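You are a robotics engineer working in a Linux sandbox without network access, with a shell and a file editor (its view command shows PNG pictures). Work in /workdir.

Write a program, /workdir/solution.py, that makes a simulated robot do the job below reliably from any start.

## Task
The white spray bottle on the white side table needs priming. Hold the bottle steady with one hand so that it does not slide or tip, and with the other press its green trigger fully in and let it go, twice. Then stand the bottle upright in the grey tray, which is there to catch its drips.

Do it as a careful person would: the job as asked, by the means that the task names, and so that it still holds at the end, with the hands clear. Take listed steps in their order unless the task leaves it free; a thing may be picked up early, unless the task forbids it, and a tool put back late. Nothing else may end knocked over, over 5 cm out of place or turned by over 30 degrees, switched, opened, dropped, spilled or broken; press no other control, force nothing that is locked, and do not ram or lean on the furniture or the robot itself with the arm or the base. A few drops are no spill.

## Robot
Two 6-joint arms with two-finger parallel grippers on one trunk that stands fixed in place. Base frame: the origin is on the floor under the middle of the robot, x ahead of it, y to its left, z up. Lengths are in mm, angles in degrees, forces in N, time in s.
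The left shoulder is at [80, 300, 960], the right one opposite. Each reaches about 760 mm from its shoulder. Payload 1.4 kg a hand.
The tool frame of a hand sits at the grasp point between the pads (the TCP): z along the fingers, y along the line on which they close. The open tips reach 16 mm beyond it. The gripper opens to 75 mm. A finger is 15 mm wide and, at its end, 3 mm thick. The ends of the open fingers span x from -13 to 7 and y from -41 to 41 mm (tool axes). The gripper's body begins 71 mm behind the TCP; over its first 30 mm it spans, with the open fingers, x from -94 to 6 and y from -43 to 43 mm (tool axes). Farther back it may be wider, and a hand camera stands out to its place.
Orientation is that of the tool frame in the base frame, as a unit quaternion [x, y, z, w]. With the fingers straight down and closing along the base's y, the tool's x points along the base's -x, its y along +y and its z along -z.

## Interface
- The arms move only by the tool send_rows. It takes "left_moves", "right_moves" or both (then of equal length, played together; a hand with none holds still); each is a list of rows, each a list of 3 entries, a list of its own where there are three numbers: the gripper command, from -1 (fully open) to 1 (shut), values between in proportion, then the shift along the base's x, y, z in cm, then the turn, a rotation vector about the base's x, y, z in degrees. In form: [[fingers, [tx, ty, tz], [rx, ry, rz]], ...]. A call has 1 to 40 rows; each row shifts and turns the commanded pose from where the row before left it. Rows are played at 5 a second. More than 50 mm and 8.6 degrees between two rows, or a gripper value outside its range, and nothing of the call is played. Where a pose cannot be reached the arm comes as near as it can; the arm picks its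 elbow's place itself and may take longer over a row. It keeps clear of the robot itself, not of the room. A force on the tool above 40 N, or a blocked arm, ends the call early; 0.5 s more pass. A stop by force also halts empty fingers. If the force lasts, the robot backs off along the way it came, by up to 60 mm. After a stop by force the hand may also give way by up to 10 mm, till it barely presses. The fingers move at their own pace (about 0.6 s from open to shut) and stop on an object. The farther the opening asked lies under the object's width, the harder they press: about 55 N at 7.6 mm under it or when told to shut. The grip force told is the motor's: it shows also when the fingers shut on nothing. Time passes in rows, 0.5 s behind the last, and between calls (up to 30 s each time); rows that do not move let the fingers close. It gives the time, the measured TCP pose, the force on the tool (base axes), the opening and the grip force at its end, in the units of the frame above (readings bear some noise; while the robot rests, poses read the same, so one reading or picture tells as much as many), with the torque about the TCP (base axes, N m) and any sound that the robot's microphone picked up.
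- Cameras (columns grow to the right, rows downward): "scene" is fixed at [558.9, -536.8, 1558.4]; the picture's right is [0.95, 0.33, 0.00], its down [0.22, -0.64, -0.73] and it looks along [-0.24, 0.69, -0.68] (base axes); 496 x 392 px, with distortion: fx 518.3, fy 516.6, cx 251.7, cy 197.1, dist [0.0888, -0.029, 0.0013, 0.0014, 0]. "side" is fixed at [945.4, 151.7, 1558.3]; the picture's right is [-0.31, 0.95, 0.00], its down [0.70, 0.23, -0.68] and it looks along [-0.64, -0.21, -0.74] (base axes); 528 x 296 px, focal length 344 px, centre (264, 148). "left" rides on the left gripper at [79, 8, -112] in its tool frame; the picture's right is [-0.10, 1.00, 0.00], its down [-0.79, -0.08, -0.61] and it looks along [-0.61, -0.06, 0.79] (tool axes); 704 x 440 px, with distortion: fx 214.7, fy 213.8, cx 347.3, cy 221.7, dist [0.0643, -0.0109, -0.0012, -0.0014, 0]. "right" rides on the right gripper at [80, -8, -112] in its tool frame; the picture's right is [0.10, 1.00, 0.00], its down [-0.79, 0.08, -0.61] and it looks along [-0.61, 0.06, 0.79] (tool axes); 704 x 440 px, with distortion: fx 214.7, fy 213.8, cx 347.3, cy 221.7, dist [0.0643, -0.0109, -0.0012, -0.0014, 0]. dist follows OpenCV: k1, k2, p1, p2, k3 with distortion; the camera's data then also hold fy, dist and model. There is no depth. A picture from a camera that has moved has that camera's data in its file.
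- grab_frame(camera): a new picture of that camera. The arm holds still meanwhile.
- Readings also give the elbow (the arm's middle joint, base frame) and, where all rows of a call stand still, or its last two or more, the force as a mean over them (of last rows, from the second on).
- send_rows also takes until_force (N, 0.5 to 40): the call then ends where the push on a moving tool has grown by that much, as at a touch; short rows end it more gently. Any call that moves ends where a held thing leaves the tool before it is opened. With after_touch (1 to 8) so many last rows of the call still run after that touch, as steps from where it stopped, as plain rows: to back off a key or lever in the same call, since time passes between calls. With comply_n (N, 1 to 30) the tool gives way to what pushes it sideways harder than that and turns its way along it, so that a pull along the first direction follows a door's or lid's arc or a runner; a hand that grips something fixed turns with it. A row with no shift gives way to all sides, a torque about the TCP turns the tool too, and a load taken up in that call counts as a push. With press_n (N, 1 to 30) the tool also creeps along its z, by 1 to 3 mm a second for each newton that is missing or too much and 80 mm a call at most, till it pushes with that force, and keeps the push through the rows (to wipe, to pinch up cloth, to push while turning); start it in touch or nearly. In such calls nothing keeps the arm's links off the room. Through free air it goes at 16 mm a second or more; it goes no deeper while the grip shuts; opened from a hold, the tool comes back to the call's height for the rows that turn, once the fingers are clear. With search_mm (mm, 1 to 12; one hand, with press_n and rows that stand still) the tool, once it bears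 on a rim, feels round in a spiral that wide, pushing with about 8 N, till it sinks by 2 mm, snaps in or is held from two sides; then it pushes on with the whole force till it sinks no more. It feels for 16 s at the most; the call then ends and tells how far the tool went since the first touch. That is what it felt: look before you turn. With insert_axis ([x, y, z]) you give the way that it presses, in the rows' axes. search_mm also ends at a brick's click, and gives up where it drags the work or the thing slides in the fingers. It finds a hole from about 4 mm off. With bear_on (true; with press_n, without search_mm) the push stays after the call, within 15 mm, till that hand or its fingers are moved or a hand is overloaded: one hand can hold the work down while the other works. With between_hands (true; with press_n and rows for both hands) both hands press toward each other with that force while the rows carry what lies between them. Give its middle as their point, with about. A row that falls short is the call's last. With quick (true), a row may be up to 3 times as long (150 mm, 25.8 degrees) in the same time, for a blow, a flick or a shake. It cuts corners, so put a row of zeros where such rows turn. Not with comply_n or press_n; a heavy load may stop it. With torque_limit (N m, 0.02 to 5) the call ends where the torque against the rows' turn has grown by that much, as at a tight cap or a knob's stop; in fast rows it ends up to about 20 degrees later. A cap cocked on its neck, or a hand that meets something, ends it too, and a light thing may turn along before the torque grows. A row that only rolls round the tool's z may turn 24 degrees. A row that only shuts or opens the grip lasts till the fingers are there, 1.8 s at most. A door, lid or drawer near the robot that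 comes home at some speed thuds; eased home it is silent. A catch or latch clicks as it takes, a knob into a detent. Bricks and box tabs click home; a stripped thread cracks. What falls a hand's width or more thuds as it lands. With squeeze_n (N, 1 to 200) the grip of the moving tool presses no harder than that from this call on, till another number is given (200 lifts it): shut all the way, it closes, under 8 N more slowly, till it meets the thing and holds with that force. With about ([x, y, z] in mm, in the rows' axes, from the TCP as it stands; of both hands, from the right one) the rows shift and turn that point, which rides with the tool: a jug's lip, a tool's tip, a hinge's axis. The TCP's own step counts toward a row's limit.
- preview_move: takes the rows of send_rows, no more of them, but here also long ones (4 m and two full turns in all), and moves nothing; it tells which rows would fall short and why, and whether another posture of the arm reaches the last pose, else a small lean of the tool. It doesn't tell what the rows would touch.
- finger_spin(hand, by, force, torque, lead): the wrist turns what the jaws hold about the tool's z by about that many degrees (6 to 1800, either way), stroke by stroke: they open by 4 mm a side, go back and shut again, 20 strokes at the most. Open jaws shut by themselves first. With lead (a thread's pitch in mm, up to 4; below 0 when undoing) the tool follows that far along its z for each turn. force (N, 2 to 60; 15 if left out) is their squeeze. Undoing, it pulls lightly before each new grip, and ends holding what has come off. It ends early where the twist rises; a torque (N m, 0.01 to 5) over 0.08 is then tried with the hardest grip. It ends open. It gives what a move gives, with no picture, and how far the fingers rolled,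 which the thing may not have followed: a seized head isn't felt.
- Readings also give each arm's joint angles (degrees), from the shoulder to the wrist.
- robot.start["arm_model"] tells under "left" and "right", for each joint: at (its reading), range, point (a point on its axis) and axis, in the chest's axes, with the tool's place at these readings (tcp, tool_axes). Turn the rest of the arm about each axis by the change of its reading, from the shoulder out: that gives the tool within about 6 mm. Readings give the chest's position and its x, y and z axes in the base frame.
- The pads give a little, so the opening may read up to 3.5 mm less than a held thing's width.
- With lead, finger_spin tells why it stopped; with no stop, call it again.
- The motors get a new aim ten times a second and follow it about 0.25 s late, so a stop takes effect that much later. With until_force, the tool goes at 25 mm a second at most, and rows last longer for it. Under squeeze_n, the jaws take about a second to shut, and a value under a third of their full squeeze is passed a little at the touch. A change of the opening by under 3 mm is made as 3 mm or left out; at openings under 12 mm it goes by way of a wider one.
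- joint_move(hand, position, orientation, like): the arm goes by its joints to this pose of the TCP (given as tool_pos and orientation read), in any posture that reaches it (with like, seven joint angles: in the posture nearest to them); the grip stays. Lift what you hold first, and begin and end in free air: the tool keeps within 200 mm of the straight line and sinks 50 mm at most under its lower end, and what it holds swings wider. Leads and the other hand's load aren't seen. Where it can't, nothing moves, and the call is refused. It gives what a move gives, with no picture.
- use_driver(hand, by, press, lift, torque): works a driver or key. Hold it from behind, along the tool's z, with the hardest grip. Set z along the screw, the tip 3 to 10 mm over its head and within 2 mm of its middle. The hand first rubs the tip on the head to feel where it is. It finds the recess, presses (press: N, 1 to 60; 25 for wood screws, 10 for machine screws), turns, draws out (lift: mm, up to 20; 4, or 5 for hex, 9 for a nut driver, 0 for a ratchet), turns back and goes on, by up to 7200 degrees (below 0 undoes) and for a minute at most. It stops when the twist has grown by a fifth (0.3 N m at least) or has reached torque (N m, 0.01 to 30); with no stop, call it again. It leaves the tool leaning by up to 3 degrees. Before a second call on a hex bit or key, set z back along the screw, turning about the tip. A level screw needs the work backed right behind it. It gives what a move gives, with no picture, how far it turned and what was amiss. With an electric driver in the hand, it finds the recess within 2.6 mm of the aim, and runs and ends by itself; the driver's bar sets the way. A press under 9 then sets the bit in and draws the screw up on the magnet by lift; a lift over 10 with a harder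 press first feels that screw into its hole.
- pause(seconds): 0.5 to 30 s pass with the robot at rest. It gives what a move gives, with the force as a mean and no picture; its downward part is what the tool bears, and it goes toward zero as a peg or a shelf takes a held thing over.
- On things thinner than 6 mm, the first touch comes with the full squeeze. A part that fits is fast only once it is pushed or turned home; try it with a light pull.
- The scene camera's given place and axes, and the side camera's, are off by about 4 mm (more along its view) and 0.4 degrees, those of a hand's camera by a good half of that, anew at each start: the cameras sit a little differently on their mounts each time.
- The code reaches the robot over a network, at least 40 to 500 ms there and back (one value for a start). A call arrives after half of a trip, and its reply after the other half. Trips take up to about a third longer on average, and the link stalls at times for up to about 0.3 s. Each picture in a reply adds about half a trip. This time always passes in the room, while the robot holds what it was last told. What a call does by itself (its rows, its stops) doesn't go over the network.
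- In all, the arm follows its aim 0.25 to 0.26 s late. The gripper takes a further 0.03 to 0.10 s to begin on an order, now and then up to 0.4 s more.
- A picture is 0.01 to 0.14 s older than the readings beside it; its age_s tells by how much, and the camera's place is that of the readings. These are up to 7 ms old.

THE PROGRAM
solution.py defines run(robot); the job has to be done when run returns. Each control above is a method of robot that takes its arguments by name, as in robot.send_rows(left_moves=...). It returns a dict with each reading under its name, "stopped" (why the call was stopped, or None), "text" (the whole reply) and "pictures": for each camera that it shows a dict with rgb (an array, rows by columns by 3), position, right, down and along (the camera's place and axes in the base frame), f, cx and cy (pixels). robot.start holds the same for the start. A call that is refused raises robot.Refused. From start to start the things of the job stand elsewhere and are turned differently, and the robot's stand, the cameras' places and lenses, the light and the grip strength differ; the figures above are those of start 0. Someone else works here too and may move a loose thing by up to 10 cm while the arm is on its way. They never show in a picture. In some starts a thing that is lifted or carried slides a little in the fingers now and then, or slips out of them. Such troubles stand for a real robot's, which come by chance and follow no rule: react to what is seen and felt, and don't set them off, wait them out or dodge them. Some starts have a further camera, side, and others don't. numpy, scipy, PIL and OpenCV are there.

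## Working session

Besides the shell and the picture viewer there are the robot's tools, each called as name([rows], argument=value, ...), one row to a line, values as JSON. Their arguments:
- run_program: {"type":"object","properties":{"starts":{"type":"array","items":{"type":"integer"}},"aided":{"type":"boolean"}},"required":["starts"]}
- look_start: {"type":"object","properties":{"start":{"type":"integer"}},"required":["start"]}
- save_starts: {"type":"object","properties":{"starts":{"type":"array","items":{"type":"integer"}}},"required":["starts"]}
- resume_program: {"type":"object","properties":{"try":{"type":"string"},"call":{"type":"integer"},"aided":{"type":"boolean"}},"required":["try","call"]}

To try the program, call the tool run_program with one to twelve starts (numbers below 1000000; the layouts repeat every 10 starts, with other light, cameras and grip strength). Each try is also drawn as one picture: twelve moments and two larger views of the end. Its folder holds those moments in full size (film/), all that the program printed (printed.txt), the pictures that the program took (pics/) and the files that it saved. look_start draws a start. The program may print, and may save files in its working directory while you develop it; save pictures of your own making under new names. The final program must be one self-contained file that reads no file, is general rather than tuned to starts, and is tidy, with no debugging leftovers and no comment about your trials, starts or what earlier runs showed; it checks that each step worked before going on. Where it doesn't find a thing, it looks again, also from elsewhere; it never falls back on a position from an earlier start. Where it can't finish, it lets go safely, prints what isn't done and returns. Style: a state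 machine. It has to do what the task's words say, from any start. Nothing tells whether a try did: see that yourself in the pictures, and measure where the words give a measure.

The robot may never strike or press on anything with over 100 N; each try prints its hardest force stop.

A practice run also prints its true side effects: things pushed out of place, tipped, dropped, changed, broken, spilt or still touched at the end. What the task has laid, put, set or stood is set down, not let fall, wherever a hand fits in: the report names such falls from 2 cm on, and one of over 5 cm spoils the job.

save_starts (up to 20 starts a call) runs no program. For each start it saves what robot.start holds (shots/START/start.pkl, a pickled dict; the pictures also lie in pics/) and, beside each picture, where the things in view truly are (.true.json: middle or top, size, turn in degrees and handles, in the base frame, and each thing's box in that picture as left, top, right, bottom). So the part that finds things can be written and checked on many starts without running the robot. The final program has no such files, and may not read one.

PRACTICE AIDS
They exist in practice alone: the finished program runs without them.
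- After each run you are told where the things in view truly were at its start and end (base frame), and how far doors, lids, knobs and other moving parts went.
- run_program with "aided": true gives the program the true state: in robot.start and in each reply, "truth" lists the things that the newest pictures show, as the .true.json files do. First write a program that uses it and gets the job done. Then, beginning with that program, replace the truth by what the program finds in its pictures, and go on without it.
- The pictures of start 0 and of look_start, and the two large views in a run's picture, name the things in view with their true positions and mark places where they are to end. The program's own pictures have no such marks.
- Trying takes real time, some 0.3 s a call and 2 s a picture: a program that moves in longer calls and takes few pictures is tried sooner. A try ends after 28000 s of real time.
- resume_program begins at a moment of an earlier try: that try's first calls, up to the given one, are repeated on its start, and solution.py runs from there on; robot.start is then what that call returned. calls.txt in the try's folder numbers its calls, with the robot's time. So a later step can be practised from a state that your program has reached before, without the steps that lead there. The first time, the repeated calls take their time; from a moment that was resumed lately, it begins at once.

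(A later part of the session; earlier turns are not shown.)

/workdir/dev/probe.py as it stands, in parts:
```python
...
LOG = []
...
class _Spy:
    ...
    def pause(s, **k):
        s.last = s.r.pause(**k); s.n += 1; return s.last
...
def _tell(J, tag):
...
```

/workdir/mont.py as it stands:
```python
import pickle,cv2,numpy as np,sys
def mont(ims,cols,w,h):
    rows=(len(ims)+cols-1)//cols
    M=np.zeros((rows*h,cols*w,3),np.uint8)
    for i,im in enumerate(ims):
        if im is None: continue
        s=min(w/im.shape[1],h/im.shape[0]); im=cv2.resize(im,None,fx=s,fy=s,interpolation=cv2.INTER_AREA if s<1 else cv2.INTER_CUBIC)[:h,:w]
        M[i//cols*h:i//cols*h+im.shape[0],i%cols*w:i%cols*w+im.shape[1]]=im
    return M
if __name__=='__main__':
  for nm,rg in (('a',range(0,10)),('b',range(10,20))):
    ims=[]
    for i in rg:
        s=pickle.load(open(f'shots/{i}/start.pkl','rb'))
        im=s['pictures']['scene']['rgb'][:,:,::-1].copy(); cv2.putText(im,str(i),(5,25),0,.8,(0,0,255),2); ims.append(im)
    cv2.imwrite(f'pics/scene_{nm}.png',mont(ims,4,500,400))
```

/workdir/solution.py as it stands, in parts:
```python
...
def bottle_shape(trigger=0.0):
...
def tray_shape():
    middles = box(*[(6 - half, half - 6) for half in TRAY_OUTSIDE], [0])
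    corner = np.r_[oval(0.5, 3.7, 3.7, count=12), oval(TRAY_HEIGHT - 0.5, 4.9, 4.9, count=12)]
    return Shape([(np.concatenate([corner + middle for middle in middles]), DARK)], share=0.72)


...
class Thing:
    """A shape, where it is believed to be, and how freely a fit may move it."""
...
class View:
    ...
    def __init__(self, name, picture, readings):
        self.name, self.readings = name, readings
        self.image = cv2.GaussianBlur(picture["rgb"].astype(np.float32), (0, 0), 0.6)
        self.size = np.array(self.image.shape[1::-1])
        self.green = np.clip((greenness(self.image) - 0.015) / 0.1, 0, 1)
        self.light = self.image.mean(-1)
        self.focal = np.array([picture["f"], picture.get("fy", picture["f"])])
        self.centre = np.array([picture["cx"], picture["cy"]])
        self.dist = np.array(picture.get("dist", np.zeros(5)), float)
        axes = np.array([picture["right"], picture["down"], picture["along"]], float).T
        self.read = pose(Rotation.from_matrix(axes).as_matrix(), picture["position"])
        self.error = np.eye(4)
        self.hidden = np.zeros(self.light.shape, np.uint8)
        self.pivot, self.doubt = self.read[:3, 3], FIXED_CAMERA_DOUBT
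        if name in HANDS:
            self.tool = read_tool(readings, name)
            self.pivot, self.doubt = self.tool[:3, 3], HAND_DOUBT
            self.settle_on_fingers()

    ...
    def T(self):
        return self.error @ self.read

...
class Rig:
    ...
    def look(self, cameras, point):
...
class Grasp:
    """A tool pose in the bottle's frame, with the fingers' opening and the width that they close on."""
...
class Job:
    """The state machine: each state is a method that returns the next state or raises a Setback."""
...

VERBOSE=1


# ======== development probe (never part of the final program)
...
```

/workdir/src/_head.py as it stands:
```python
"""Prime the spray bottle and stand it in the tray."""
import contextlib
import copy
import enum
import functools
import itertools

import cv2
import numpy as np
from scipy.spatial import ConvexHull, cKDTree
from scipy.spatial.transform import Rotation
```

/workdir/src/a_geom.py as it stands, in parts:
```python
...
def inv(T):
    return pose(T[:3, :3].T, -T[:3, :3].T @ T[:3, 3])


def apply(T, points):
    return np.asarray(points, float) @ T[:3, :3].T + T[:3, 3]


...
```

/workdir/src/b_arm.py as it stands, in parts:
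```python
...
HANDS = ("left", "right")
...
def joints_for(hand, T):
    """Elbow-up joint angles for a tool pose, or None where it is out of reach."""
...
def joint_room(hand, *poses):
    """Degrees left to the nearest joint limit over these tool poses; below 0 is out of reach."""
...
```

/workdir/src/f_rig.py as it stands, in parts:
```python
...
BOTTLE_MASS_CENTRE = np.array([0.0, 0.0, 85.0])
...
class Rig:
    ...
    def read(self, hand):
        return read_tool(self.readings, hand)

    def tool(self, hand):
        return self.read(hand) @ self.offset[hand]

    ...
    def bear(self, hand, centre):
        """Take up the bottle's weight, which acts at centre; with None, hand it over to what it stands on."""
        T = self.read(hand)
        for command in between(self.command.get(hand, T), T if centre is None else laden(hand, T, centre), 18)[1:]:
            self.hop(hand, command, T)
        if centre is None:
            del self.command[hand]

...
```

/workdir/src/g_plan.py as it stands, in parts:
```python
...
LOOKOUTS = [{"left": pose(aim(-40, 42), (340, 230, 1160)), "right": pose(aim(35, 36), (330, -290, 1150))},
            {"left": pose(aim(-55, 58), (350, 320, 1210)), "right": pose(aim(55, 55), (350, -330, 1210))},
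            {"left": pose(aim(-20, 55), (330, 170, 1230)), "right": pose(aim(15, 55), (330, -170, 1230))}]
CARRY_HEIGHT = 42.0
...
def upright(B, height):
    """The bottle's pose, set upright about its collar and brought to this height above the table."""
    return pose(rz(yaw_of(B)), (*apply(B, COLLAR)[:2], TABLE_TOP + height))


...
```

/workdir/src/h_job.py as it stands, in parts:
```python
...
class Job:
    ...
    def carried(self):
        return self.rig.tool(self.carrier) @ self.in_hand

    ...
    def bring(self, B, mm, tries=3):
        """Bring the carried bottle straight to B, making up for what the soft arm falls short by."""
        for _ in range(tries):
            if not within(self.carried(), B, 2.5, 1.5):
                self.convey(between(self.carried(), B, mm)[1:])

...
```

```bash
cd /workdir; cat src/h_job.py; cat dev/probe.py dev/base.py
```

```text
# ---------------------------------------------------------------- the job

State = enum.Enum("State", "RAISE SURVEY PLAN HOLD REACH_TRIGGER PRESS LET_GO PICK LIFT CARRY AIM LOWER "
                           "WITHDRAW RECOVER GIVE_UP END")
PRESSES = 2
PRESSED_WIDTHS = (38.0, 55.0)  # of fingers that squeeze the trigger home against the collar
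NECK_WIDTHS = (20.0, 37.0)
MOST_SETBACKS, MOST_PICKS = 10, 8
BOTTLE_BASE = oval(*BOTTLE_SECTIONS[1])


def in_tray(B, tray):
    """Whether the bottle's base lies within the tray's walls."""
    return (abs(apply(inv(tray) @ B, BOTTLE_BASE)[:, :2]) < np.array(TRAY_INSIDE) + 5).all()


class Job:
    """The state machine: each state is a method that returns the next state or raises a Setback."""

    def __init__(self, robot):
        self.rig = Rig(robot)
        self.bottle = self.tray = self.stamp = None
        self.presses = self.picks = self.setbacks = 0
        self.placed = False
        self.grasps = {}      # of the hands that are at the bottle, in the order they came
        self.plan = None      # what the next states carry out
        self.carrier = None   # the hand that has taken the bottle up
        self.in_hand = None   # the bottle's pose in that hand
        self.origin = None    # where it stood before
        self.goal = None      # where it is to be set down

    def run(self):
        steps = {State.RAISE: self.raise_hands, State.SURVEY: self.survey, State.PLAN: self.make_plan,
                 State.HOLD: self.hold, State.REACH_TRIGGER: self.reach_trigger, State.PRESS: self.press,
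                 State.LET_GO: self.let_go, State.PICK: self.pick, State.LIFT: self.lift,
                 State.CARRY: self.carry, State.AIM: self.take_aim, State.LOWER: self.lower,
                 State.WITHDRAW: self.withdraw, State.RECOVER: self.recover, State.GIVE_UP: self.give_up}
        state = State.RAISE
        while state is not State.END:
            try:
                state = steps[state]()
            except (Setback, self.rig.robot.Refused) as setback:
                print(f"{state.name}: {setback}")
                self.setbacks += 1
                state = State.RECOVER if self.setbacks < MOST_SETBACKS else State.GIVE_UP
        undone = [f"the trigger was pressed {self.presses} of {PRESSES} times"] * (self.presses < PRESSES) \
            + ["the bottle isn't seen standing in the tray"] * (not self.placed)
        print("Not done: " + "; ".join(undone) if undone else "Done: the bottle is primed and stands in the tray.")

    # ---- looking

    def find_things(self, views):
        """Find the standing bottle, the tray and the stamp in these views."""
        found = find_bottle(views)
        if not found:
            return False
        self.bottle, kept = found
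        self.rig.learn(kept)
        views = [view.behind(self.bottle) for view in updated(views, kept)]
        self.stamp = find_stamp(views)
        found = find_tray(views)
        if found:
            self.tray = found[0]
        return bool(found)

    def sight(self, hand, *cameras):
        """Find the standing bottle anew in relation to a hand."""
        views = self.rig.look([hand, *cameras], apply(self.bottle.T, COLLAR))
        bottle = Thing(bottle_shape(), self.bottle.T, STANDING if cameras else NEARLY_KNOWN)
        kept = locate(views, bottle, [0, 40])
        if hand not in names(kept):
            raise Setback(f"the {hand} hand doesn't see the bottle where it stood")
        self.rig.learn(kept)
        self.bottle = bottle

    def seen_trigger(self, hand):
        view, = self.rig.look([hand], apply(self.bottle.T, COLLAR))
        return trigger_angle(lock_on(view, self.bottle, [0, 20])[1], self.bottle)

    def watch(self):
        """Find the carried bottle and the tray in the same pictures. Returns whether both are seen."""
        rig, hand = self.rig, self.carrier
        bottle, tray = Thing(bottle_shape(), self.carried(), LOOSE), Thing(tray_shape(), self.tray.T)
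        views = rig.look([*rig.fixed_cameras, other(hand), hand], bottle.T[:3, 3])
        distant = [view.behind(bottle) for view in views if view.name != hand]
        tray_views = locate(distant, tray, [0, 32])
        if len(tray_views) < 2:
            tray, tray_views = find_tray(distant) or (tray, tray_views)
        bottle_views = locate(updated(views, tray_views, FITTED_DOUBT), bottle, [0, 30])
        if not set(names(bottle_views)) - {hand}:
            return False
        views = [view for view in views if view.name in names(tray_views + bottle_views)]
        things = [bottle] + [tray] * bool(tray_views)
        fitted = updated(views, tray_views + bottle_views)
        fit(fitted, things, (3, 2.5, 2.5), [thing.T for thing in things] + [view.error for view in views])
        rig.learn(fitted)
        self.bottle, self.tray, self.in_hand = bottle, tray, inv(rig.tool(hand)) @ bottle.T
        return bool(tray_views)

    # ---- choosing ways

    def surroundings(self, *skins):
        if self.tray:
            skins += (apply(self.tray.T, self.tray.shape.skin),)
        if self.stamp is not None:
            skins += (STAMP_SKIN + self.stamp,)
        return Obstacles(*skins)

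    def free_stops(self, start):
        """Poses in which the bottle can stand on the table, at start or on the way to the tray."""
        here, there = start[:3, 3], self.tray.T[:3, 3]
        stops = [pose(rz(yaw_of(start) + turn), (*(here + share * (there - here))[:2], TABLE_TOP))
                 for share in (0, 0.3, 0.6) for turn in range(0, 360, 15)]
        things = self.surroundings().tree
        return [B for B in stops if things.query(apply(B, BOTTLE_BASE))[0].min() > 15 and norm(B[:3, 3] - there) > 70]

    def free_carry(self, hand, in_hand, start, goal, around):
        """The bottle's poses on a free way from above start to above goal, or None."""
        path = carry_path(hand, in_hand, start, goal)
        if path and around.clearance(np.concatenate([apply(B, BOTTLE_BASE) for B in path])) > 10 \
                and around.admit(hand, goal @ inv(in_hand), 60) \
                and all(around.of_arm(hand, B @ inv(in_hand), 30) > 15 for B in path[::2]):
            return path
        return None

    def priming_plan(self):
        B, around = self.bottle.T, self.surroundings()
        for _, holder, hold, pinch in priming_ways(B)[:150]:
            if around.admit(holder, B @ hold.T, hold.opening):
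                arm = arm_skin(holder, joints_for(holder, B @ hold.T), hold.width)
                if self.surroundings(arm).admit(other(holder), B @ pinch.T, pinch.opening):
                    return holder, hold, pinch
        return None

    def carrying_plan(self, goals, losses):
        B, around = self.bottle.T, self.surroundings()
        for hand, grasp, goal in first_moves(B, self.free_stops(B), goals, losses):
            if around.admit(hand, B @ grasp.T, grasp.opening) and self.free_carry(hand, inv(grasp.T), B, goal, around):
                return hand, grasp, goal
        raise Setback("no way to carry the bottle is within reach")

    def way_to(self, goal):
        around = self.surroundings(self.rig.skin(other(self.carrier)))
        return self.free_carry(self.carrier, self.in_hand, self.carried(), goal, around)

    # ---- moving

    def travel(self, hand, T):
        """Take an empty hand to T through free air."""
        rig = self.rig
        if not within(rig.tool(hand), T, 40, 12):
            skins = [apply(self.bottle.T, self.bottle.shape.skin)] if self.bottle else []
            path = route(hand, rig.tool(hand), T, rig.opening[hand], self.surroundings(rig.skin(other(hand)), *skins))
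            if path is None:
                raise Setback(f"the {hand} hand has no free way")
            rig.follow(hand, path)

    def approach(self, hand, grasp):
        """Bring an open hand in to a grasp, looking again at each stage."""
        rig, planned = self.rig, self.bottle.T
        rig.opening[hand] = grasp.opening
        self.travel(hand, standoff(hand, planned @ grasp.T)[0])
        self.sight(hand, *rig.fixed_cameras)
        if not within(self.bottle.T, planned, 20, 8):
            raise Setback("the bottle isn't where it stood")
        self.grasps[hand] = grasp
        for back, mm in ((75, 15), (40, 8), (0, 6)):
            rig.settle(hand, backed(self.bottle.T @ grasp.T, back), mm)
            expected = inv(self.bottle.T) @ rig.tool(hand)
            self.sight(hand)
            if not within(inv(self.bottle.T) @ rig.tool(hand), expected, 18, 9):
                raise Setback("the bottle has shifted before the hand")
        rig.settle(hand, self.bottle.T @ grasp.T, 5)

    def post_watcher(self, hand):
        """Bring the free hand's camera to where it sees the goal, out of the carrying arm's way."""
        rig, watcher = self.rig, other(hand)
        path = carry_path(hand, self.in_hand, self.bottle.T, self.goal) or [self.bottle.T]
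        poses = path[::3] + [self.goal]
        tools = [B @ inv(self.in_hand) for B in poses]
        postures = [joints_for(hand, T) for T in tools + [standoff(hand, tools[-1])[0]]]
        arms = [arm_skin(hand, q, 60) for q in postures if q is not None]
        swept = self.surroundings(*arms, *[apply(B, self.bottle.shape.skin[::7]) for B in poses])
        options = vantages(watcher, self.goal[:3, 3], cKDTree(np.concatenate(arms[-2:])), rig.fixed_cameras["scene"])
        for T in options + [lookout[watcher] for lookout in LOOKOUTS]:
            if swept.of_arm(watcher, T, FULL_OPENING) > 55:
                return self.travel(watcher, T)
        raise Setback("the free hand has no place out of the way")

    def carried(self):
        return self.rig.tool(self.carrier) @ self.in_hand

    def convey(self, path):
        """Lead the carried bottle from where it is along these poses."""
        tools = [B @ inv(self.in_hand) for B in [self.carried()] + path]
        self.rig.convey(self.carrier, tools, apply(self.in_hand, BOTTLE_MASS_CENTRE))

    def bring(self, B, mm, tries=3):
        """Bring the carried bottle straight to B, making up for what the soft arm falls short by."""
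        for _ in range(tries):
            if not within(self.carried(), B, 2.5, 1.5):
                self.convey(between(self.carried(), B, mm)[1:])

    def holds_neck(self, hand):
        return NECK_WIDTHS[0] < self.rig.width(hand) < NECK_WIDTHS[1] and self.rig.squeeze(hand) > 15

    def check_hold(self):
        holder, hold, _ = self.plan
        if abs(self.rig.width(holder) - hold.width) > 7 or self.rig.squeeze(holder) < 15:
            raise Setback("the bottle isn't held")

    # ---- the states

    def raise_hands(self):
        for hand in HANDS:
            self.rig.line(hand, pose(aim(0, 42), (380, self.rig.tool(hand)[1, 3], 1160)), 30)
        return State.SURVEY

    def survey(self):
        for lookout in LOOKOUTS:
            for hand in HANDS:
                self.rig.opening[hand] = FULL_OPENING
                self.travel(hand, lookout[hand])
            if self.find_things(self.rig.look([*self.rig.fixed_cameras, *HANDS], np.array([560, 0, TABLE_TOP]))):
                return State.PLAN
        raise Setback("the standing bottle or the tray isn't found")

    def make_plan(self):
        self.placed = in_tray(self.bottle.T, self.tray.T)
        if self.presses < PRESSES:
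            self.plan = self.priming_plan()
            if self.plan:
                return State.HOLD
            goals = [B for B in self.free_stops(self.bottle.T) if not within(B, self.bottle.T, 20, 10)]
            losses = np.array([10 - max([way[0] for way in priming_ways(B)], default=0) for B in goals])
        elif self.placed:
            return State.END
        else:
            goals, losses = tray_poses(self.tray.T)
        if not goals or self.picks >= MOST_PICKS:
            return State.GIVE_UP
        self.plan = self.carrying_plan(goals, losses)
        return State.PICK

    def hold(self):
        holder, hold, _ = self.plan
        self.approach(holder, hold)
        self.rig.grip(holder, 0)
        self.check_hold()
        return State.REACH_TRIGGER

    def reach_trigger(self):
        holder, _, pinch = self.plan
        self.approach(other(holder), pinch)
        return State.PRESS

    def press(self):
        hand = other(self.plan[0])
        self.check_hold()
        self.rig.grip(hand, 0)
        angle = self.seen_trigger(hand)
        felt = PRESSED_WIDTHS[0] < self.rig.width(hand) < PRESSED_WIDTHS[1]
        if not (felt if angle is None else angle >= TRIGGER_TRAVEL - (6 if felt else 0)):
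            raise Setback("the trigger didn't go fully in")
        self.presses += 1
        return State.LET_GO

    def let_go(self):
        hand = other(self.plan[0])
        self.rig.grip(hand, FULL_OPENING)
        for _ in range(2):
            self.rig.settle(hand, self.bottle.T @ self.plan[2].T, 5)
            self.sight(hand)
            if (self.seen_trigger(hand) or 0) <= 2:
                return State.PRESS if self.presses < PRESSES else State.WITHDRAW
        raise Setback("the trigger didn't come back")

    def pick(self):
        rig = self.rig
        hand, grasp, self.goal = self.plan
        self.picks += 1
        self.approach(hand, grasp)
        rig.grip(hand, 0)
        if not self.holds_neck(hand):
            raise Setback("the fingers didn't close on the neck")
        self.origin, self.in_hand = self.bottle.T, inv(rig.tool(hand)) @ self.bottle.T
        self.post_watcher(hand)
        self.carrier = hand
        return State.LIFT

    def lift(self):
        above = upright(self.carried(), CARRY_HEIGHT)
        self.rig.bear(self.carrier, apply(self.in_hand, BOTTLE_MASS_CENTRE))
        self.bring(above, 15, tries=2)
        self.watch()
        self.bring(above, 15)
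        return State.CARRY

    def carry(self):
        path = self.way_to(self.goal)
        if path is None:
            raise Setback("the way to set the bottle down isn't free")
        self.convey(refined([self.carried()] + path, 22, 7)[1:])
        self.bring(path[-1], 10)
        return State.AIM

    def take_aim(self):
        for _ in range(5):
            tray = self.tray.T
            if not self.watch() and in_tray(self.goal, tray):
                raise Setback("the carried bottle or the tray isn't seen")
            if in_tray(self.goal, tray):
                half_turns = round(wrap(yaw_of(tray) - yaw_of(self.tray.T)) / 180)
                self.goal = self.tray.T @ pose(rz(180 * half_turns)) @ inv(tray) @ self.goal
            above = upright(self.goal, CARRY_HEIGHT)
            if not within(self.carried(), above, 40, 20):
                return State.CARRY
            if within(self.carried(), above, 5, 3):
                return State.LOWER
            self.bring(above, 10)
        raise Setback("the bottle doesn't come to rest over its place")

    def lower(self):
        self.bring(shifted(self.goal, 28 * UP), 7)
        self.bring(shifted(self.goal, 12 * UP), 7, tries=2)
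        self.bring(shifted(self.goal, -3 * UP), 5, tries=1)
        self.rig.bear(self.carrier, None)
        self.watch()
        if self.carried()[2, 3] - self.goal[2, 3] > 9 or tilt_of(self.carried()) > 7:
            raise Setback("the bottle doesn't stand flat")
        self.carrier = None
        return State.WITHDRAW

    def withdraw(self):
        rig = self.rig
        for hand in reversed(list(self.grasps)):
            rig.grip(hand, self.grasps[hand].opening)
            T = rig.tool(hand)
            rig.line(hand, backed(T, 40), 8)
            rig.line(hand, backed(T, 75), 12)
            del self.grasps[hand]
            rig.line(hand, standoff(hand, T)[0], 20)
            self.travel(hand, LOOKOUTS[0][hand])
        return State.SURVEY

    def recover(self):
        """With the bottle in the hand, take it back to the table; else clear the hands and look again."""
        hand = self.carrier
        if hand and self.holds_neck(hand):
            if hand not in self.rig.command:
                return State.LIFT
            stops = sorted(self.free_stops(self.origin), key=lambda B: norm(departure(B, self.origin, B[:3, 3])))
            self.goal = next(filter(self.way_to, stops), None)
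            return State.GIVE_UP if self.goal is None else State.CARRY
        self.carrier = None
        self.rig.command.clear()
        return State.WITHDRAW

    def give_up(self):
        """Set down what is carried where it stood before, and take the hands away."""
        rig, hand = self.rig, self.carrier
        with contextlib.suppress(Setback, rig.robot.Refused):
            if hand and self.holds_neck(hand):
                rig.bear(hand, apply(self.in_hand, BOTTLE_MASS_CENTRE))
                for B in (upright(self.carried(), CARRY_HEIGHT), upright(self.origin, CARRY_HEIGHT), self.origin):
                    self.bring(B, 12)
                rig.bear(hand, None)
            self.withdraw()
        return State.END


def run(robot):
    Job(robot).run()


# ======== development probe (never part of the final program)
import pickle, time, traceback
np.set_printoptions(precision=1, suppress=True, linewidth=200)
LOG = []
def _thing(tr, n, key='centre'):
    l = [t for t in tr or [] if t['name'] == n and key in t]
    return l[0] if l else None
def _tb(tr):
    b = _thing(tr, 'spray bottle')
    if not b: return None
    R = rz(b['yaw'] + 180)
    return pose(R, np.array(b['centre']) + R @ [-2.3, 0, -135])
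def _desc(g): return f'az{yaw_of(g.T@pose(ry(-90))):.0f}/p{np.degrees(np.arcsin(-g.T[2,2])):.0f}/w{g.width}'
class _Spy:
    def __init__(s, r): s.r, s.start, s.Refused, s.last, s.n = r, r.start, r.Refused, r.start, 0
    def send_rows(s, **k):
        s.last = s.r.send_rows(**k); s.n += 1; return s.last
    def joint_move(s, **k):
        s.last = s.r.joint_move(**k); s.n += 1; return s.last
    def pause(s, **k):
        s.last = s.r.pause(**k); s.n += 1; return s.last
    def grab_frame(s, **k):
        r = s.r.grab_frame(**k); s.n += 1; c = k['camera']; J = s.job
        p = dict(r['pictures'][c]); p['jpg'] = cv2.imencode('.png', p.pop('rgb'))[1]
        LOG.append(dict(n=s.n, state=J._st, cam=c, pic=p, truth=r.get('truth'), r={a: b for a, b in J.rig.readings.items() if a not in ('pictures', 'text', 'truth')},
                        offset=dict(J.rig.offset), camerr=dict(J.rig.camera_error), B=J.bottle and J.bottle.T, tray=J.tray and J.tray.T, in_hand=J.in_hand, carrier=J.carrier))
        if r.get('truth'): s.truth = r['truth']
        return r
def _tell(J, tag):
    tr = J.rig.robot.last.get('truth'); out = [f'#{J.rig.robot.n} {J.rig.readings["time"]:.0f}s', tag]
    if J.bottle:
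        B = J.carried() if J.carrier else J.bottle.T; out += ['B', B[:3, 3], f'{yaw_of(B):.0f} t{tilt_of(B):.1f}']
        b = _thing(tr, 'spray bottle')
        if b: out += ['| true', _tb(tr)[:3, 3], f'{wrap(b["yaw"]+180):.0f} t{b["tilt"]}']
        t = _thing(tr, 'spray bottle trigger', 'now')
        if t and t['now'] > .5: out += ['trig', t['now']]
        for h, g in J.grasps.items():
            G = B @ g.T
            out += ['|', h[0], apply(inv(G), J.rig.tool(h)[:3, 3]), rotvec((inv(G) @ J.rig.tool(h))[:3, :3]), f'w{J.rig.width(h)} f{J.rig.squeeze(h)}']
    print(*out)
def _wrap(name, after=None):
    f = getattr(Job, name)
    def g(J, *a, **k):
        if after is None: J._st = name
        r = f(J, *a, **k)
        if after: after(J, r, *a)
        else:
            if name == 'make_plan' and r in (State.HOLD, State.PICK):
                print('   plan', J.plan[0], _desc(J.plan[1]), _desc(J.plan[2]) if r is State.HOLD else (J.plan[2][:3, 3], round(yaw_of(J.plan[2]))), 'tray', J.tray.T[:2, 3], round(yaw_of(J.tray.T)), 'stamp', J.stamp)
            elif name not in ('raise_hands', 'make_plan'): _tell(J, name)
        return r
    setattr(Job, name, g)
for _n in 'raise_hands survey make_plan hold reach_trigger press let_go pick lift carry take_aim lower withdraw recover give_up'.split(): _wrap(_n)
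if VERBOSE:
    _wrap('sight', lambda J, r, h, *c: _tell(J, f'  sight {h[0]} off {np.r_[J.rig.offset[h][:3,3],rotvec(J.rig.offset[h][:3,:3])]}'))
    _wrap('watch', lambda J, r: _tell(J, f'  watch tray {J.tray.T[:2,3]} {yaw_of(J.tray.T):.0f} F{J.rig.readings[J.carrier+"_wrist_force"]}'))
    _wrap('bring', lambda J, r, B, *a: _tell(J, f'  bring {B[:3,3]}'))
    _wrap('seen_trigger', lambda J, r, h: print('   angle', r))
def run(robot):
    spy = _Spy(robot); J = spy.job = Job(spy); J._st = ''; t = time.process_time()
    try: J.run()
    except Exception: print(traceback.format_exc())
    print('cpu', round(time.process_time() - t), 'pictures', len(LOG), 'setbacks', J.setbacks)
    pickle.dump(LOG, open('log.pkl', 'wb'))
import sys,json,pickle,time,glob,os; sys.path.insert(0,'/workdir')
from mont import mont
for _f in ['/workdir/src/_head.py']+sorted(glob.glob('/workdir/src/[a-z]_*.py')): exec(compile(open(_f).read(),_f,'exec'))
np.set_printoptions(precision=1,suppress=True,linewidth=190)
def thing(tr,n,key='centre'): return [t for t in tr if t['name']==n and key in t][0]
def true_bottle(tr):
    b=thing(tr,'spray bottle');R=rz(b['yaw']+180)
    return pose(R,np.array(b['centre'])+R@[-2.3,0,-135])
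def true_tray(tr):
    b=thing(tr,'housing tray');return pose(rz(b['yaw']),np.array(b['centre'])-[0,0,14])
def start_truth(i): return sum([json.load(open(f))['things'] for f in glob.glob(f'/workdir/shots/{i}/pics/*.true.json')],[])
def draw(view,things,S=3,flip=True,pad=12,full=False):
    os_=[Outline(view.behind(*things[:i]),t) for i,t in enumerate(things)];os_=[o for o in os_ if len(o)]
    q=np.concatenate([o.uv for o in os_]) if os_ and not full else np.array([[0,0],view.size])
    lo=np.maximum(q.min(0)-pad,0).astype(int);hi=(q.max(0)+pad).astype(int)
    im=view.image[lo[1]:hi[1],lo[0]:hi[0],::-1].astype(np.uint8).copy()
    h=view.hidden[lo[1]:hi[1],lo[0]:hi[0]];im[(h>0)&(cv2.erode(h,np.ones((3,3),np.uint8))==0)]=(255,80,0)
    im=cv2.resize(im,None,fx=S,fy=S,interpolation=cv2.INTER_CUBIC)
    for o in os_:
        off,w=o.find(2.5)
        for u,ok in zip((o.uv-lo+.5)*S-.5,(abs(off)<1.3)&(w>.2)): cv2.circle(im,tuple(np.round(u).astype(int)),max(1,S//2),(0,0,255) if ok else (0,255,255),-1)
    return im[::-1,::-1].copy() if flip and view.name in HANDS else im
def tools(r): return {h:read_tool(r,h) for h in HANDS}
```

```bash
cd /workdir; cat runs/015_start0/printed.txt | cut -c1-260 | tail -40; sed -n 78,96p runs/015_start0/calls.txt | cut -c1-330
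```

```text
#64 113s withdraw B [ 412.1 -117.2  820.1] 29 t0.1 | true [ 416.  -116.2  820. ] 30 t0
#68 113s survey B [ 411.3 -116.9  819.7] 30 t0.0 | true [ 416.  -116.2  820. ] 30 t0
   plan left az-100/p10/w30 (array([571.5, 102. , 823. ]), 114) tray [571.5 102. ] 130 stamp [614. 232. 820.]
#72 128s   sight l off [16.9  2.  -2.   1.   2.7 -3. ] B [ 411.1 -117.4  819.7] 30 t0.0 | true [ 416.  -116.2  820. ] 30 t0
#75 133s   sight l off [18.4  1.4 -2.8  0.7  2.8 -2.8] B [ 411.2 -117.4  819.7] 30 t0.0 | true [ 416.  -116.2  820. ] 30 t0 | l [  0.5   0.2 -74.8] [-0.4 -0.3  0. ] w46.0 f0.0
#79 138s   sight l off [19.7  1.6 -2.4  1.   2.9 -2.6] B [ 411.2 -117.4  819.7] 30 t0.0 | true [ 416.  -116.2  820. ] 30 t0 | l [  1.8   0.4 -38.8] [0.3 0.2 0.2] w46.0 f0.0
#82 141s   sight l off [20.5  3.3 -3.4  1.9  2.  -2.2] B [ 411.1 -117.5  819.7] 30 t0.0 | true [ 416.  -116.2  820. ] 30 t0 | l [-0.4  2.3 -1.5] [ 1.  -0.9  0.6] w46.0 f0.0
#84 145s pick B [ 411.1 -117.5  819.7] 30 t0.0 | true [ 416.  -116.2  820. ] 30 t0 | l [ 1.4 -0.   1.1] [-0.  -0.1 -0.3] w31.7 f55.0
LIFT: the left arm stopped (stopped (left hand): the held thing left the tool; the commanded pose is now the measured one)
#92 153s recover B [ 411.1 -117.5  819.7] 30 t0.0 | true [ 480. -303.  538.] -63 t173 | l [-81.7   5.9  -4.3] [-1.1 -9.3  4.6] w0.0 f39.2
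#97 167s withdraw B [ 411.1 -117.5  819.7] 30 t0.0 | true [ 517.1 -291.  -108. ] -155 t91
SURVEY: the left hand has no free way
#101 167s recover B [ 411.1 -117.5  819.7] 30 t0.0 | true [ 517.1 -291.  -108. ] -155 t91
#101 167s withdraw B [ 411.1 -117.5  819.7] 30 t0.0 | true [ 517.1 -291.  -108. ] -155 t91
SURVEY: the left hand has no free way
#105 167s recover B [ 411.1 -117.5  819.7] 30 t0.0 | true [ 517.1 -291.  -108. ] -155 t91
#105 167s withdraw B [ 411.1 -117.5  819.7] 30 t0.0 | true [ 517.1 -291.  -108. ] -155 t91
SURVEY: the left hand has no free way
#109 167s recover B [ 411.1 -117.5  819.7] 30 t0.0 | true [ 517.1 -291.  -108. ] -155 t91
#109 167s withdraw B [ 411.1 -117.5  819.7] 30 t0.0 | true [ 517.1 -291.  -108. ] -155 t91
SURVEY: the left hand has no free way
#113 167s recover B [ 411.1 -117.5  819.7] 30 t0.0 | true [ 517.1 -291.  -108. ] -155 t91
#113 167s withdraw B [ 411.1 -117.5  819.7] 30 t0.0 | true [ 517.1 -291.  -108. ] -155 t91
SURVEY: the left hand has no free way
#117 167s recover B [ 411.1 -117.5  819.7] 30 t0.0 | true [ 517.1 -291.  -108. ] -155 t91
#117 167s withdraw B [ 411.1 -117.5  819.7] 30 t0.0 | true [ 517.1 -291.  -108. ] -155 t91
SURVEY: the left hand has no free way
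#121 167s recover B [ 411.1 -117.5  819.7] 30 t0.0 | true [ 517.1 -291.  -108. ] -155 t91
#121 167s withdraw B [ 411.1 -117.5  819.7] 30 t0.0 | true [ 517.1 -291.  -108. ] -155 t91
SURVEY: the left hand has no free way
#125 167s recover B [ 411.1 -117.5  819.7] 30 t0.0 | true [ 517.1 -291.  -108. ] -155 t91
#125 167s withdraw B [ 411.1 -117.5  819.7] 30 t0.0 | true [ 517.1 -291.  -108. ] -155 t91
SURVEY: the left hand has no free way
#129 167s recover B [ 411.1 -117.5  819.7] 30 t0.0 | true [ 517.1 -291.  -108. ] -155 t91
#129 167s withdraw B [ 411.1 -117.5  819.7] 30 t0.0 | true [ 517.1 -291.  -108. ] -155 t91
SURVEY: the left hand has no free way
#133 167s withdraw B [ 411.1 -117.5  819.7] 30 t0.0 | true [ 517.1 -291.  -108. ] -155 t91
#133 167s give_up B [ 411.1 -117.5  819.7] 30 t0.0 | true [ 517.1 -291.  -108. ] -155 t91
Not done: the bottle isn't seen standing in the tray
cpu 84 pictures 68 setbacks 10
78 137.5 s send_rows
79 137.8 s grab_frame
80 140.3 s send_rows
81 141.3 s send_rows
82 141.6 s grab_frame
83 143.0 s send_rows
84 144.9 s send_rows
85 146.2 s joint_move
86 147.1 s joint_move
87 148.1 s joint_move
88 149.1 s joint_move
89 150.0 s joint_move
90 151.0 s joint_move
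91 152.0 s joint_move
92 152.9 s joint_move
93 155.1 s send_rows
94 156.8 s send_rows
95 158.4 s send_rows
96 159.9 s send_rows
```

```bash
cd /workdir; python - <<'E'
exec(open('dev/base.py').read())
for lo in LOOKOUTS:
    for h in HANDS: print(h, joints_for(h,lo[h]), joint_room(h,lo[h]))
E
ls runs/015_start0 runs/015_start0/film runs/015_start0/pics; tail -12 runs/015_start2/printed.txt | cut -c1-250;  tail -12 runs/015_start3/printed.txt | cut -c1-250
```

```text
left [ -2.6 -14.9  83.7  69.7  26.8  27.1] 18.291571606054816
right [-16.1 -21.   92.9  67.2 -39.  -36.1] 20.80969417500404
left None -90.0
right None -90.0
left None -90.0
right None -90.0
runs/015_start0:
calls.txt
film
film.png
log.pkl
pics
printed.txt
solution.py

runs/015_start0/film:
00_0s.png
01_11s.png
02_39s.png
03_55s.png
04_71s.png
05_88s.png
06_113s.png
07_137s.png
08_167s.png
09_183s.png
10_214s.png
11_232s.png

runs/015_start0/pics:
000_left.json
000_left.png
000_right.json
000_right.png
000_scene.json
000_scene.png
000_side.json
000_side.png
007_scene.json
007_scene.png
008_side.json
008_side.png
009_left.json
009_left.png
010_right.json
010_right.png
013_right.json
013_right.png
014_scene.json
014_scene.png
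015_side.json
015_side.png
018_right.json
018_right.png
023_right.json
023_right.png
029_right.json
029_right.png
035_left.json
035_left.png
036_scene.json
036_scene.png
037_side.json
037_side.png
041_left.json
041_left.png
044_left.json
044_left.png
047_left.json
047_left.png
049_left.json
049_left.png
054_left.json
054_left.png
055_left.json
055_left.png
058_left.json
058_left.png
065_left.json
065_left.png
066_left.json
066_left.png
081_scene.json
081_scene.png
082_side.json
082_side.png
083_left.json
083_left.png
084_right.json
084_right.png
087_left.json
087_left.png
088_scene.json
088_scene.png
089_side.json
089_side.png
092_left.json
092_left.png
097_left.json
097_left.png
100_left.json
100_left.png
119_scene.json
119_scene.png
120_side.json
120_side.png
121_left.json
121_left.png
122_right.json
122_right.png
123_scene.json
123_scene.png
124_side.json
124_side.png
125_left.json
125_left.png
126_right.json
126_right.png
127_scene.json
127_scene.png
128_side.json
128_side.png
129_left.json
129_left.png
130_right.json
130_right.png
131_scene.json
131_scene.png
132_side.json
132_side.png
133_left.json
133_left.png
134_right.json
134_right.png
135_scene.json
135_scene.png
136_side.json
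136_side.png
137_left.json
137_left.png
138_right.json
138_right.png
139_scene.json
139_scene.png
140_side.json
140_side.png
141_left.json
141_left.png
142_right.json
142_right.png
143_scene.json
143_scene.png
144_side.json
144_side.png
145_left.json
145_left.png
146_right.json
146_right.png
147_scene.json
147_scene.png
148_side.json
148_side.png
149_left.json
149_left.png
150_right.json
150_right.png
151_scene.json
151_scene.png
152_side.json
152_side.png
153_left.json
153_left.png
154_right.json
154_right.png
#215 255s withdraw B [693.2  34.8 820. ] 35 t0.0 | true [694.1  34.7 823. ] 35 t0
SURVEY: the left hand has no free way
#219 255s recover B [693.2  34.8 820. ] 35 t0.0 | true [694.1  34.7 823. ] 35 t0
#219 255s withdraw B [693.2  34.8 820. ] 35 t0.0 | true [694.1  34.7 823. ] 35 t0
SURVEY: the left hand has no free way
#223 255s recover B [693.2  34.9 820. ] 35 t0.0 | true [694.1  34.7 823. ] 35 t0
#223 255s withdraw B [693.2  34.9 820. ] 35 t0.0 | true [694.1  34.7 823. ] 35 t0
SURVEY: the left hand has no free way
#227 255s withdraw B [693.   34.8 820. ] 35 t0.0 | true [694.1  34.7 823. ] 35 t0
#227 255s give_up B [693.   34.8 820. ] 35 t0.0 | true [694.1  34.7 823. ] 35 t0
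Not done: the bottle isn't seen standing in the tray
cpu 97 pictures 88 setbacks 10
#228 262s withdraw B [708.7 109.4 819.9] -49 t0.0 | true [709.5 108.8 823. ] -50 t0
SURVEY: the left hand has no free way
#232 262s recover B [708.5 109.5 819.9] -49 t0.0 | true [709.5 108.8 823. ] -50 t0
#232 262s withdraw B [708.5 109.5 819.9] -49 t0.0 | true [709.5 108.8 823. ] -50 t0
SURVEY: the left hand has no free way
#236 262s recover B [708.4 109.5 819.9] -49 t0.0 | true [709.5 108.8 823. ] -50 t0
#236 262s withdraw B [708.4 109.5 819.9] -49 t0.0 | true [709.5 108.8 823. ] -50 t0
SURVEY: the left hand has no free way
#240 262s withdraw B [708.1 109.3 819.9] -49 t0.0 | true [709.5 108.8 823. ] -50 t0
#240 262s give_up B [708.1 109.3 819.9] -49 t0.0 | true [709.5 108.8 823. ] -50 t0
Not done: the bottle isn't seen standing in the tray
cpu 105 pictures 92 setbacks 10
```

```bash
cd /workdir; cat dev/mkx.sh; cat > dev/resume.py <<'E'
"""usage: resume.py TRY CALL experiment.py : builds solution.py = src + restored job + experiment"""
import sys,pickle,glob,numpy as np
tr,call,exp=sys.argv[1],int(sys.argv[2]),sys.argv[3]
L=pickle.load(open(f'/workdir/runs/{tr}/log.pkl','rb'))
e=[x for x in L if x['n']>call][0] if len(sys.argv)>4 else [x for x in L if x['n']<=call][-1]
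cams={x['cam']:list(x['pic']['position']) for x in L if x['cam'] in('scene','side')}
def A(x): return 'None' if x is None else f'np.array({np.asarray(x).tolist()})'
parts=[open(f).read().strip('\n') for f in ['src/_head.py']+sorted(glob.glob('src/[a-z]_*.py'))]
s='\n\n\n'.join(parts)+'\nVERBOSE=1\n'+open('dev/probe.py').read()
s+=f'''
def restored(robot):
    spy=_Spy(robot); spy.start=dict(robot.start,pictures={{k:dict(position=v) for k,v in {cams}.items()}})
    J=spy.job=Job(spy); J._st='x'
    J.bottle=Thing(bottle_shape(),{A(e['B'])}); J.tray=Thing(tray_shape(),{A(e['tray'])})
    J.rig.offset={{'left':{A(e['offset']['left'])},'right':{A(e['offset']['right'])}}}
    J.rig.camera_error={{{','.join(repr(k)+':'+A(v) for k,v in e['camerr'].items())}}}
    J.in_hand={A(e['in_hand'])}; J.presses=2
    return J
def run(robot):
    J=restored(robot)
    try: experiment(J,J.rig)
    except Exception: print(traceback.format_exc()[-400:]); _tell(J,'end')
    pickle.dump(LOG, open('log.pkl', 'wb'))
'''+open(exp).read()
open('/workdir/solution.py','w').write(s)
E
cat > dev/x1.py <<'E'
def experiment(J,rig):
    J.grasps['left']=Grasp(-100,10,(0,0,190),6,46)
    for i in range(3):
        rig.readings=rig.robot.pause(seconds=1); _tell(J,'pause'); print(rig.readings['left_wrist_force'])
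        if i==0: rig.look(['left','right'],J.bottle.T[:3,3])
E
python dev/resume.py 015_start0 91 dev/x1.py && python -c "import solution"
```

```text
#!/bin/bash
cd /workdir; cat src/_head.py src/[a-g]_*.py > solution.py; cat >> solution.py <<'PY'
np.set_printoptions(precision=1,suppress=True,linewidth=190)
def thing(tr,n,key='centre'): return [t for t in tr if t['name']==n and key in t][0]
def true_bottle(tr):
    b=thing(tr,'spray bottle');R=rz(b['yaw']+180)
    return pose(R,np.array(b['centre'])+R@[-2.3,0,-135])
PY
cat "$1" >> solution.py
```

resume_program(try="015_start0", call=91, aided=true)

```text
start 0: the program ran to its end; ended at 159 s after 5 calls; force stops 0; side effects: spray tipped; spray on the floor; spray was dropped, not set down; picture: runs/016_start0/film.png
truly, at the start (base frame, mm): spray bottle middle [418.0, -116.0, 955.0], turned -151.0 degrees; spray bottle trigger middle [450.0, -98.0, 1045.0], turned to -0.0 degrees (shut 0.0, open 20.0); housing tray top [575.0, 103.0, 823.0], turned -50.0 degrees; rubber stamp middle [621.0, 240.0, 859.0], turned -90.0 degrees; housing tray middle [575.0, 103.0, 834.0], turned -50.0 degrees; workpiece pallet middle [582.0, 590.0, 823.0], turned -90.0 degrees
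truly, at the end (base frame, mm): spray bottle middle [515.0, -292.0, 27.0], turned 25.0 degrees; spray bottle trigger middle [443.0, -226.0, 25.0], turned to -0.0 degrees (shut 0.0, open 20.0); housing tray top [575.0, 103.0, 823.0], turned -50.0 degrees; housing tray middle [575.0, 103.0, 834.0], turned -50.0 degrees
truly, parts that move: spray bottle trigger turns from 0 (shut) to 20 (open) degrees: -0 at the start, -0 to 20 on the way, -0 at the end
#1 154s pause B [ 411.2 -117.4  819.7] 30 t0.0 | true [ 519.1 -290.  -107. ] -155 t91 | l [-88.7   3.8  -3. ] [-2.1 -9.6  4.6] w0.0 f38.5
[-0.2, 0.4, -2.0]
#4 157s pause B [ 411.2 -117.4  819.7] 30 t0.0 | true [ 517.1 -291.  -108. ] -155 t91 | l [-89.4   3.7  -3.2] [-2.1 -9.7  4.6] w0.0 f39.2
[0.4, 0.9, -3.0]
#5 158s pause B [ 411.2 -117.4  819.7] 30 t0.0 | true [ 517.1 -291.  -108. ] -155 t91 | l [-89.8   3.7  -3.3] [-2.1 -9.7  4.6] w0.0 f39.3
[-0.6, 0.3, -3.0]
```

```bash
cd /workdir; cat > dev/x1.py <<'E'
def experiment(J,rig):
    J.grasps['left']=Grasp(-100,10,(0,0,190),6,46); rig.opening['left']=0
    J.in_hand=inv(rig.tool('left'))@J.bottle.T; J.carrier='left'
    hop=rig.hop
    def h(*a):
        try: hop(*a)
        finally: _tell(J,f'hop F{rig.readings["left_wrist_force"]}')
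        rig.look(['left'],J.bottle.T[:3,3])
    rig.hop=h
    above = upright(J.carried(), CARRY_HEIGHT)
    rig.bear('left', apply(J.in_hand, BOTTLE_MASS_CENTRE))
    J.bring(above, 15, tries=2)
    for i in range(4):
        rig.readings=rig.robot.pause(seconds=1); _tell(J,'pause')
E
python dev/resume.py 015_start0 84 dev/x1.py && python -c "import solution"
```

```text
(no output)
```

resume_program(try="015_start0", call=84, aided=true)

```text
start 0: the program ran to its end; ended at 156 s after 15 calls; force stops 0; side effects: spray tipped; spray on the floor; picture: runs/017_start0/film.png
truly, at the start (base frame, mm): spray bottle middle [418.0, -116.0, 955.0], turned -151.0 degrees; spray bottle trigger middle [450.0, -98.0, 1045.0], turned to -0.0 degrees (shut 0.0, open 20.0); housing tray top [575.0, 103.0, 823.0], turned -50.0 degrees; rubber stamp middle [621.0, 240.0, 859.0], turned -90.0 degrees; housing tray middle [575.0, 103.0, 834.0], turned -50.0 degrees; workpiece pallet middle [582.0, 590.0, 823.0], turned -90.0 degrees
truly, at the end (base frame, mm): spray bottle middle [513.0, -510.0, 174.0], turned 2.0 degrees; spray bottle trigger middle [475.0, -464.0, 96.0], turned to -0.0 degrees (shut 0.0, open 20.0); housing tray top [575.0, 103.0, 823.0], turned -50.0 degrees; housing tray middle [575.0, 103.0, 834.0], turned -50.0 degrees
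truly, parts that move: spray bottle trigger turns from 0 (shut) to 20 (open) degrees: -0 at the start, -0 to 20 on the way, -0 at the end
#1 146s hop F[3.7, -3.3, -1.1] B [ 412.4 -117.2  820.8] 30 t0.2 | true [ 416.  -116.2  820. ] 30 t0 | l [ 0.4 -1.7  2.2] [-1.1  0.8 -0.7] w31.7 f55.2
#3 147s hop F[1.2, -0.1, -3.3] B [ 412.4 -118.   821.4] 30 t0.4 | true [ 416.  -116.2  820. ] 30 t0 | l [ 0.4 -1.7  2.2] [-1.1  0.8 -0.7] w31.7 f55.1
#5 149s hop F[1.9, -1.9, -3.8] B [ 413.8 -117.6  822. ] 30 t0.6 | true [ 416.  -116.2  820. ] 30 t0 | l [ 0.4 -1.7  2.2] [-1.1  0.8 -0.7] w31.7 f55.2
#7 150s hop F[0.8, 0.5, -5.4] B [ 414.7 -117.6  822.5] 30 t0.8 | true [ 416.  -116.2  820. ] 30 t0 | l [ 0.4 -1.7  2.2] [-1.1  0.8 -0.7] w31.7 f54.8
#9 152s hop F[1.9, -0.6, -6.6] B [ 414.9 -117.7  823.4] 30 t0.8 | true [ 416.  -116.2  820. ] 30 t0 | l [ 0.4 -1.7  2.2] [-1.1  0.8 -0.7] w31.7 f55.0
#11 153s hop F[0.4, 0.4, -12.0] B [ 413.4 -115.7  824.3] 30 t0.4 | true [ 415.  -116.2  820. ] 30 t1 | l [ 0.4 -1.7  2.2] [-1.1  0.8 -0.7] w31.7 f55.3
#13 155s hop F[-0.4, 0.5, -9.3] B [ 424.3 -126.6  863.7] 30 t3.3 | true [ 417.1 -129.3  822. ] 34 t7 | l [ 0.4 -1.7  2.2] [-1.1  0.8 -0.7] w33.3 f0.1
#15 156s hop F[-0.5, -0.4, -0.1] B [ 448.6 -150.6  912.8] 30 t11.5 | true [ 499.9 -422.9  262. ] -114 t176 | l [ 0.4 -1.7  2.2] [-1.1  0.8 -0.7] w0.0 f38.7
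                      like=self.readings[hand + "_joint angles"]))
                                          ^^^^^^^^^^^^^^^^^^^^^^^^^^^^^^^^^^^^^^^^^^^^
  File "solution.py", line 798, in take
    raise Setback(f"the {hand} arm stopped ({readings['stopped']})")
<run_path>.Setback: the left arm stopped (stopped (left hand): the held thing left the tool; the commanded pose is now the measured one)

#15 156s end B [ 448.6 -150.6  912.8] 30 t11.5 | true [ 499.9 -422.9  262. ] -114 t176 | l [ 0.4 -1.7  2.2] [-1.1  0.8 -0.7] w0.0 f38.7
```

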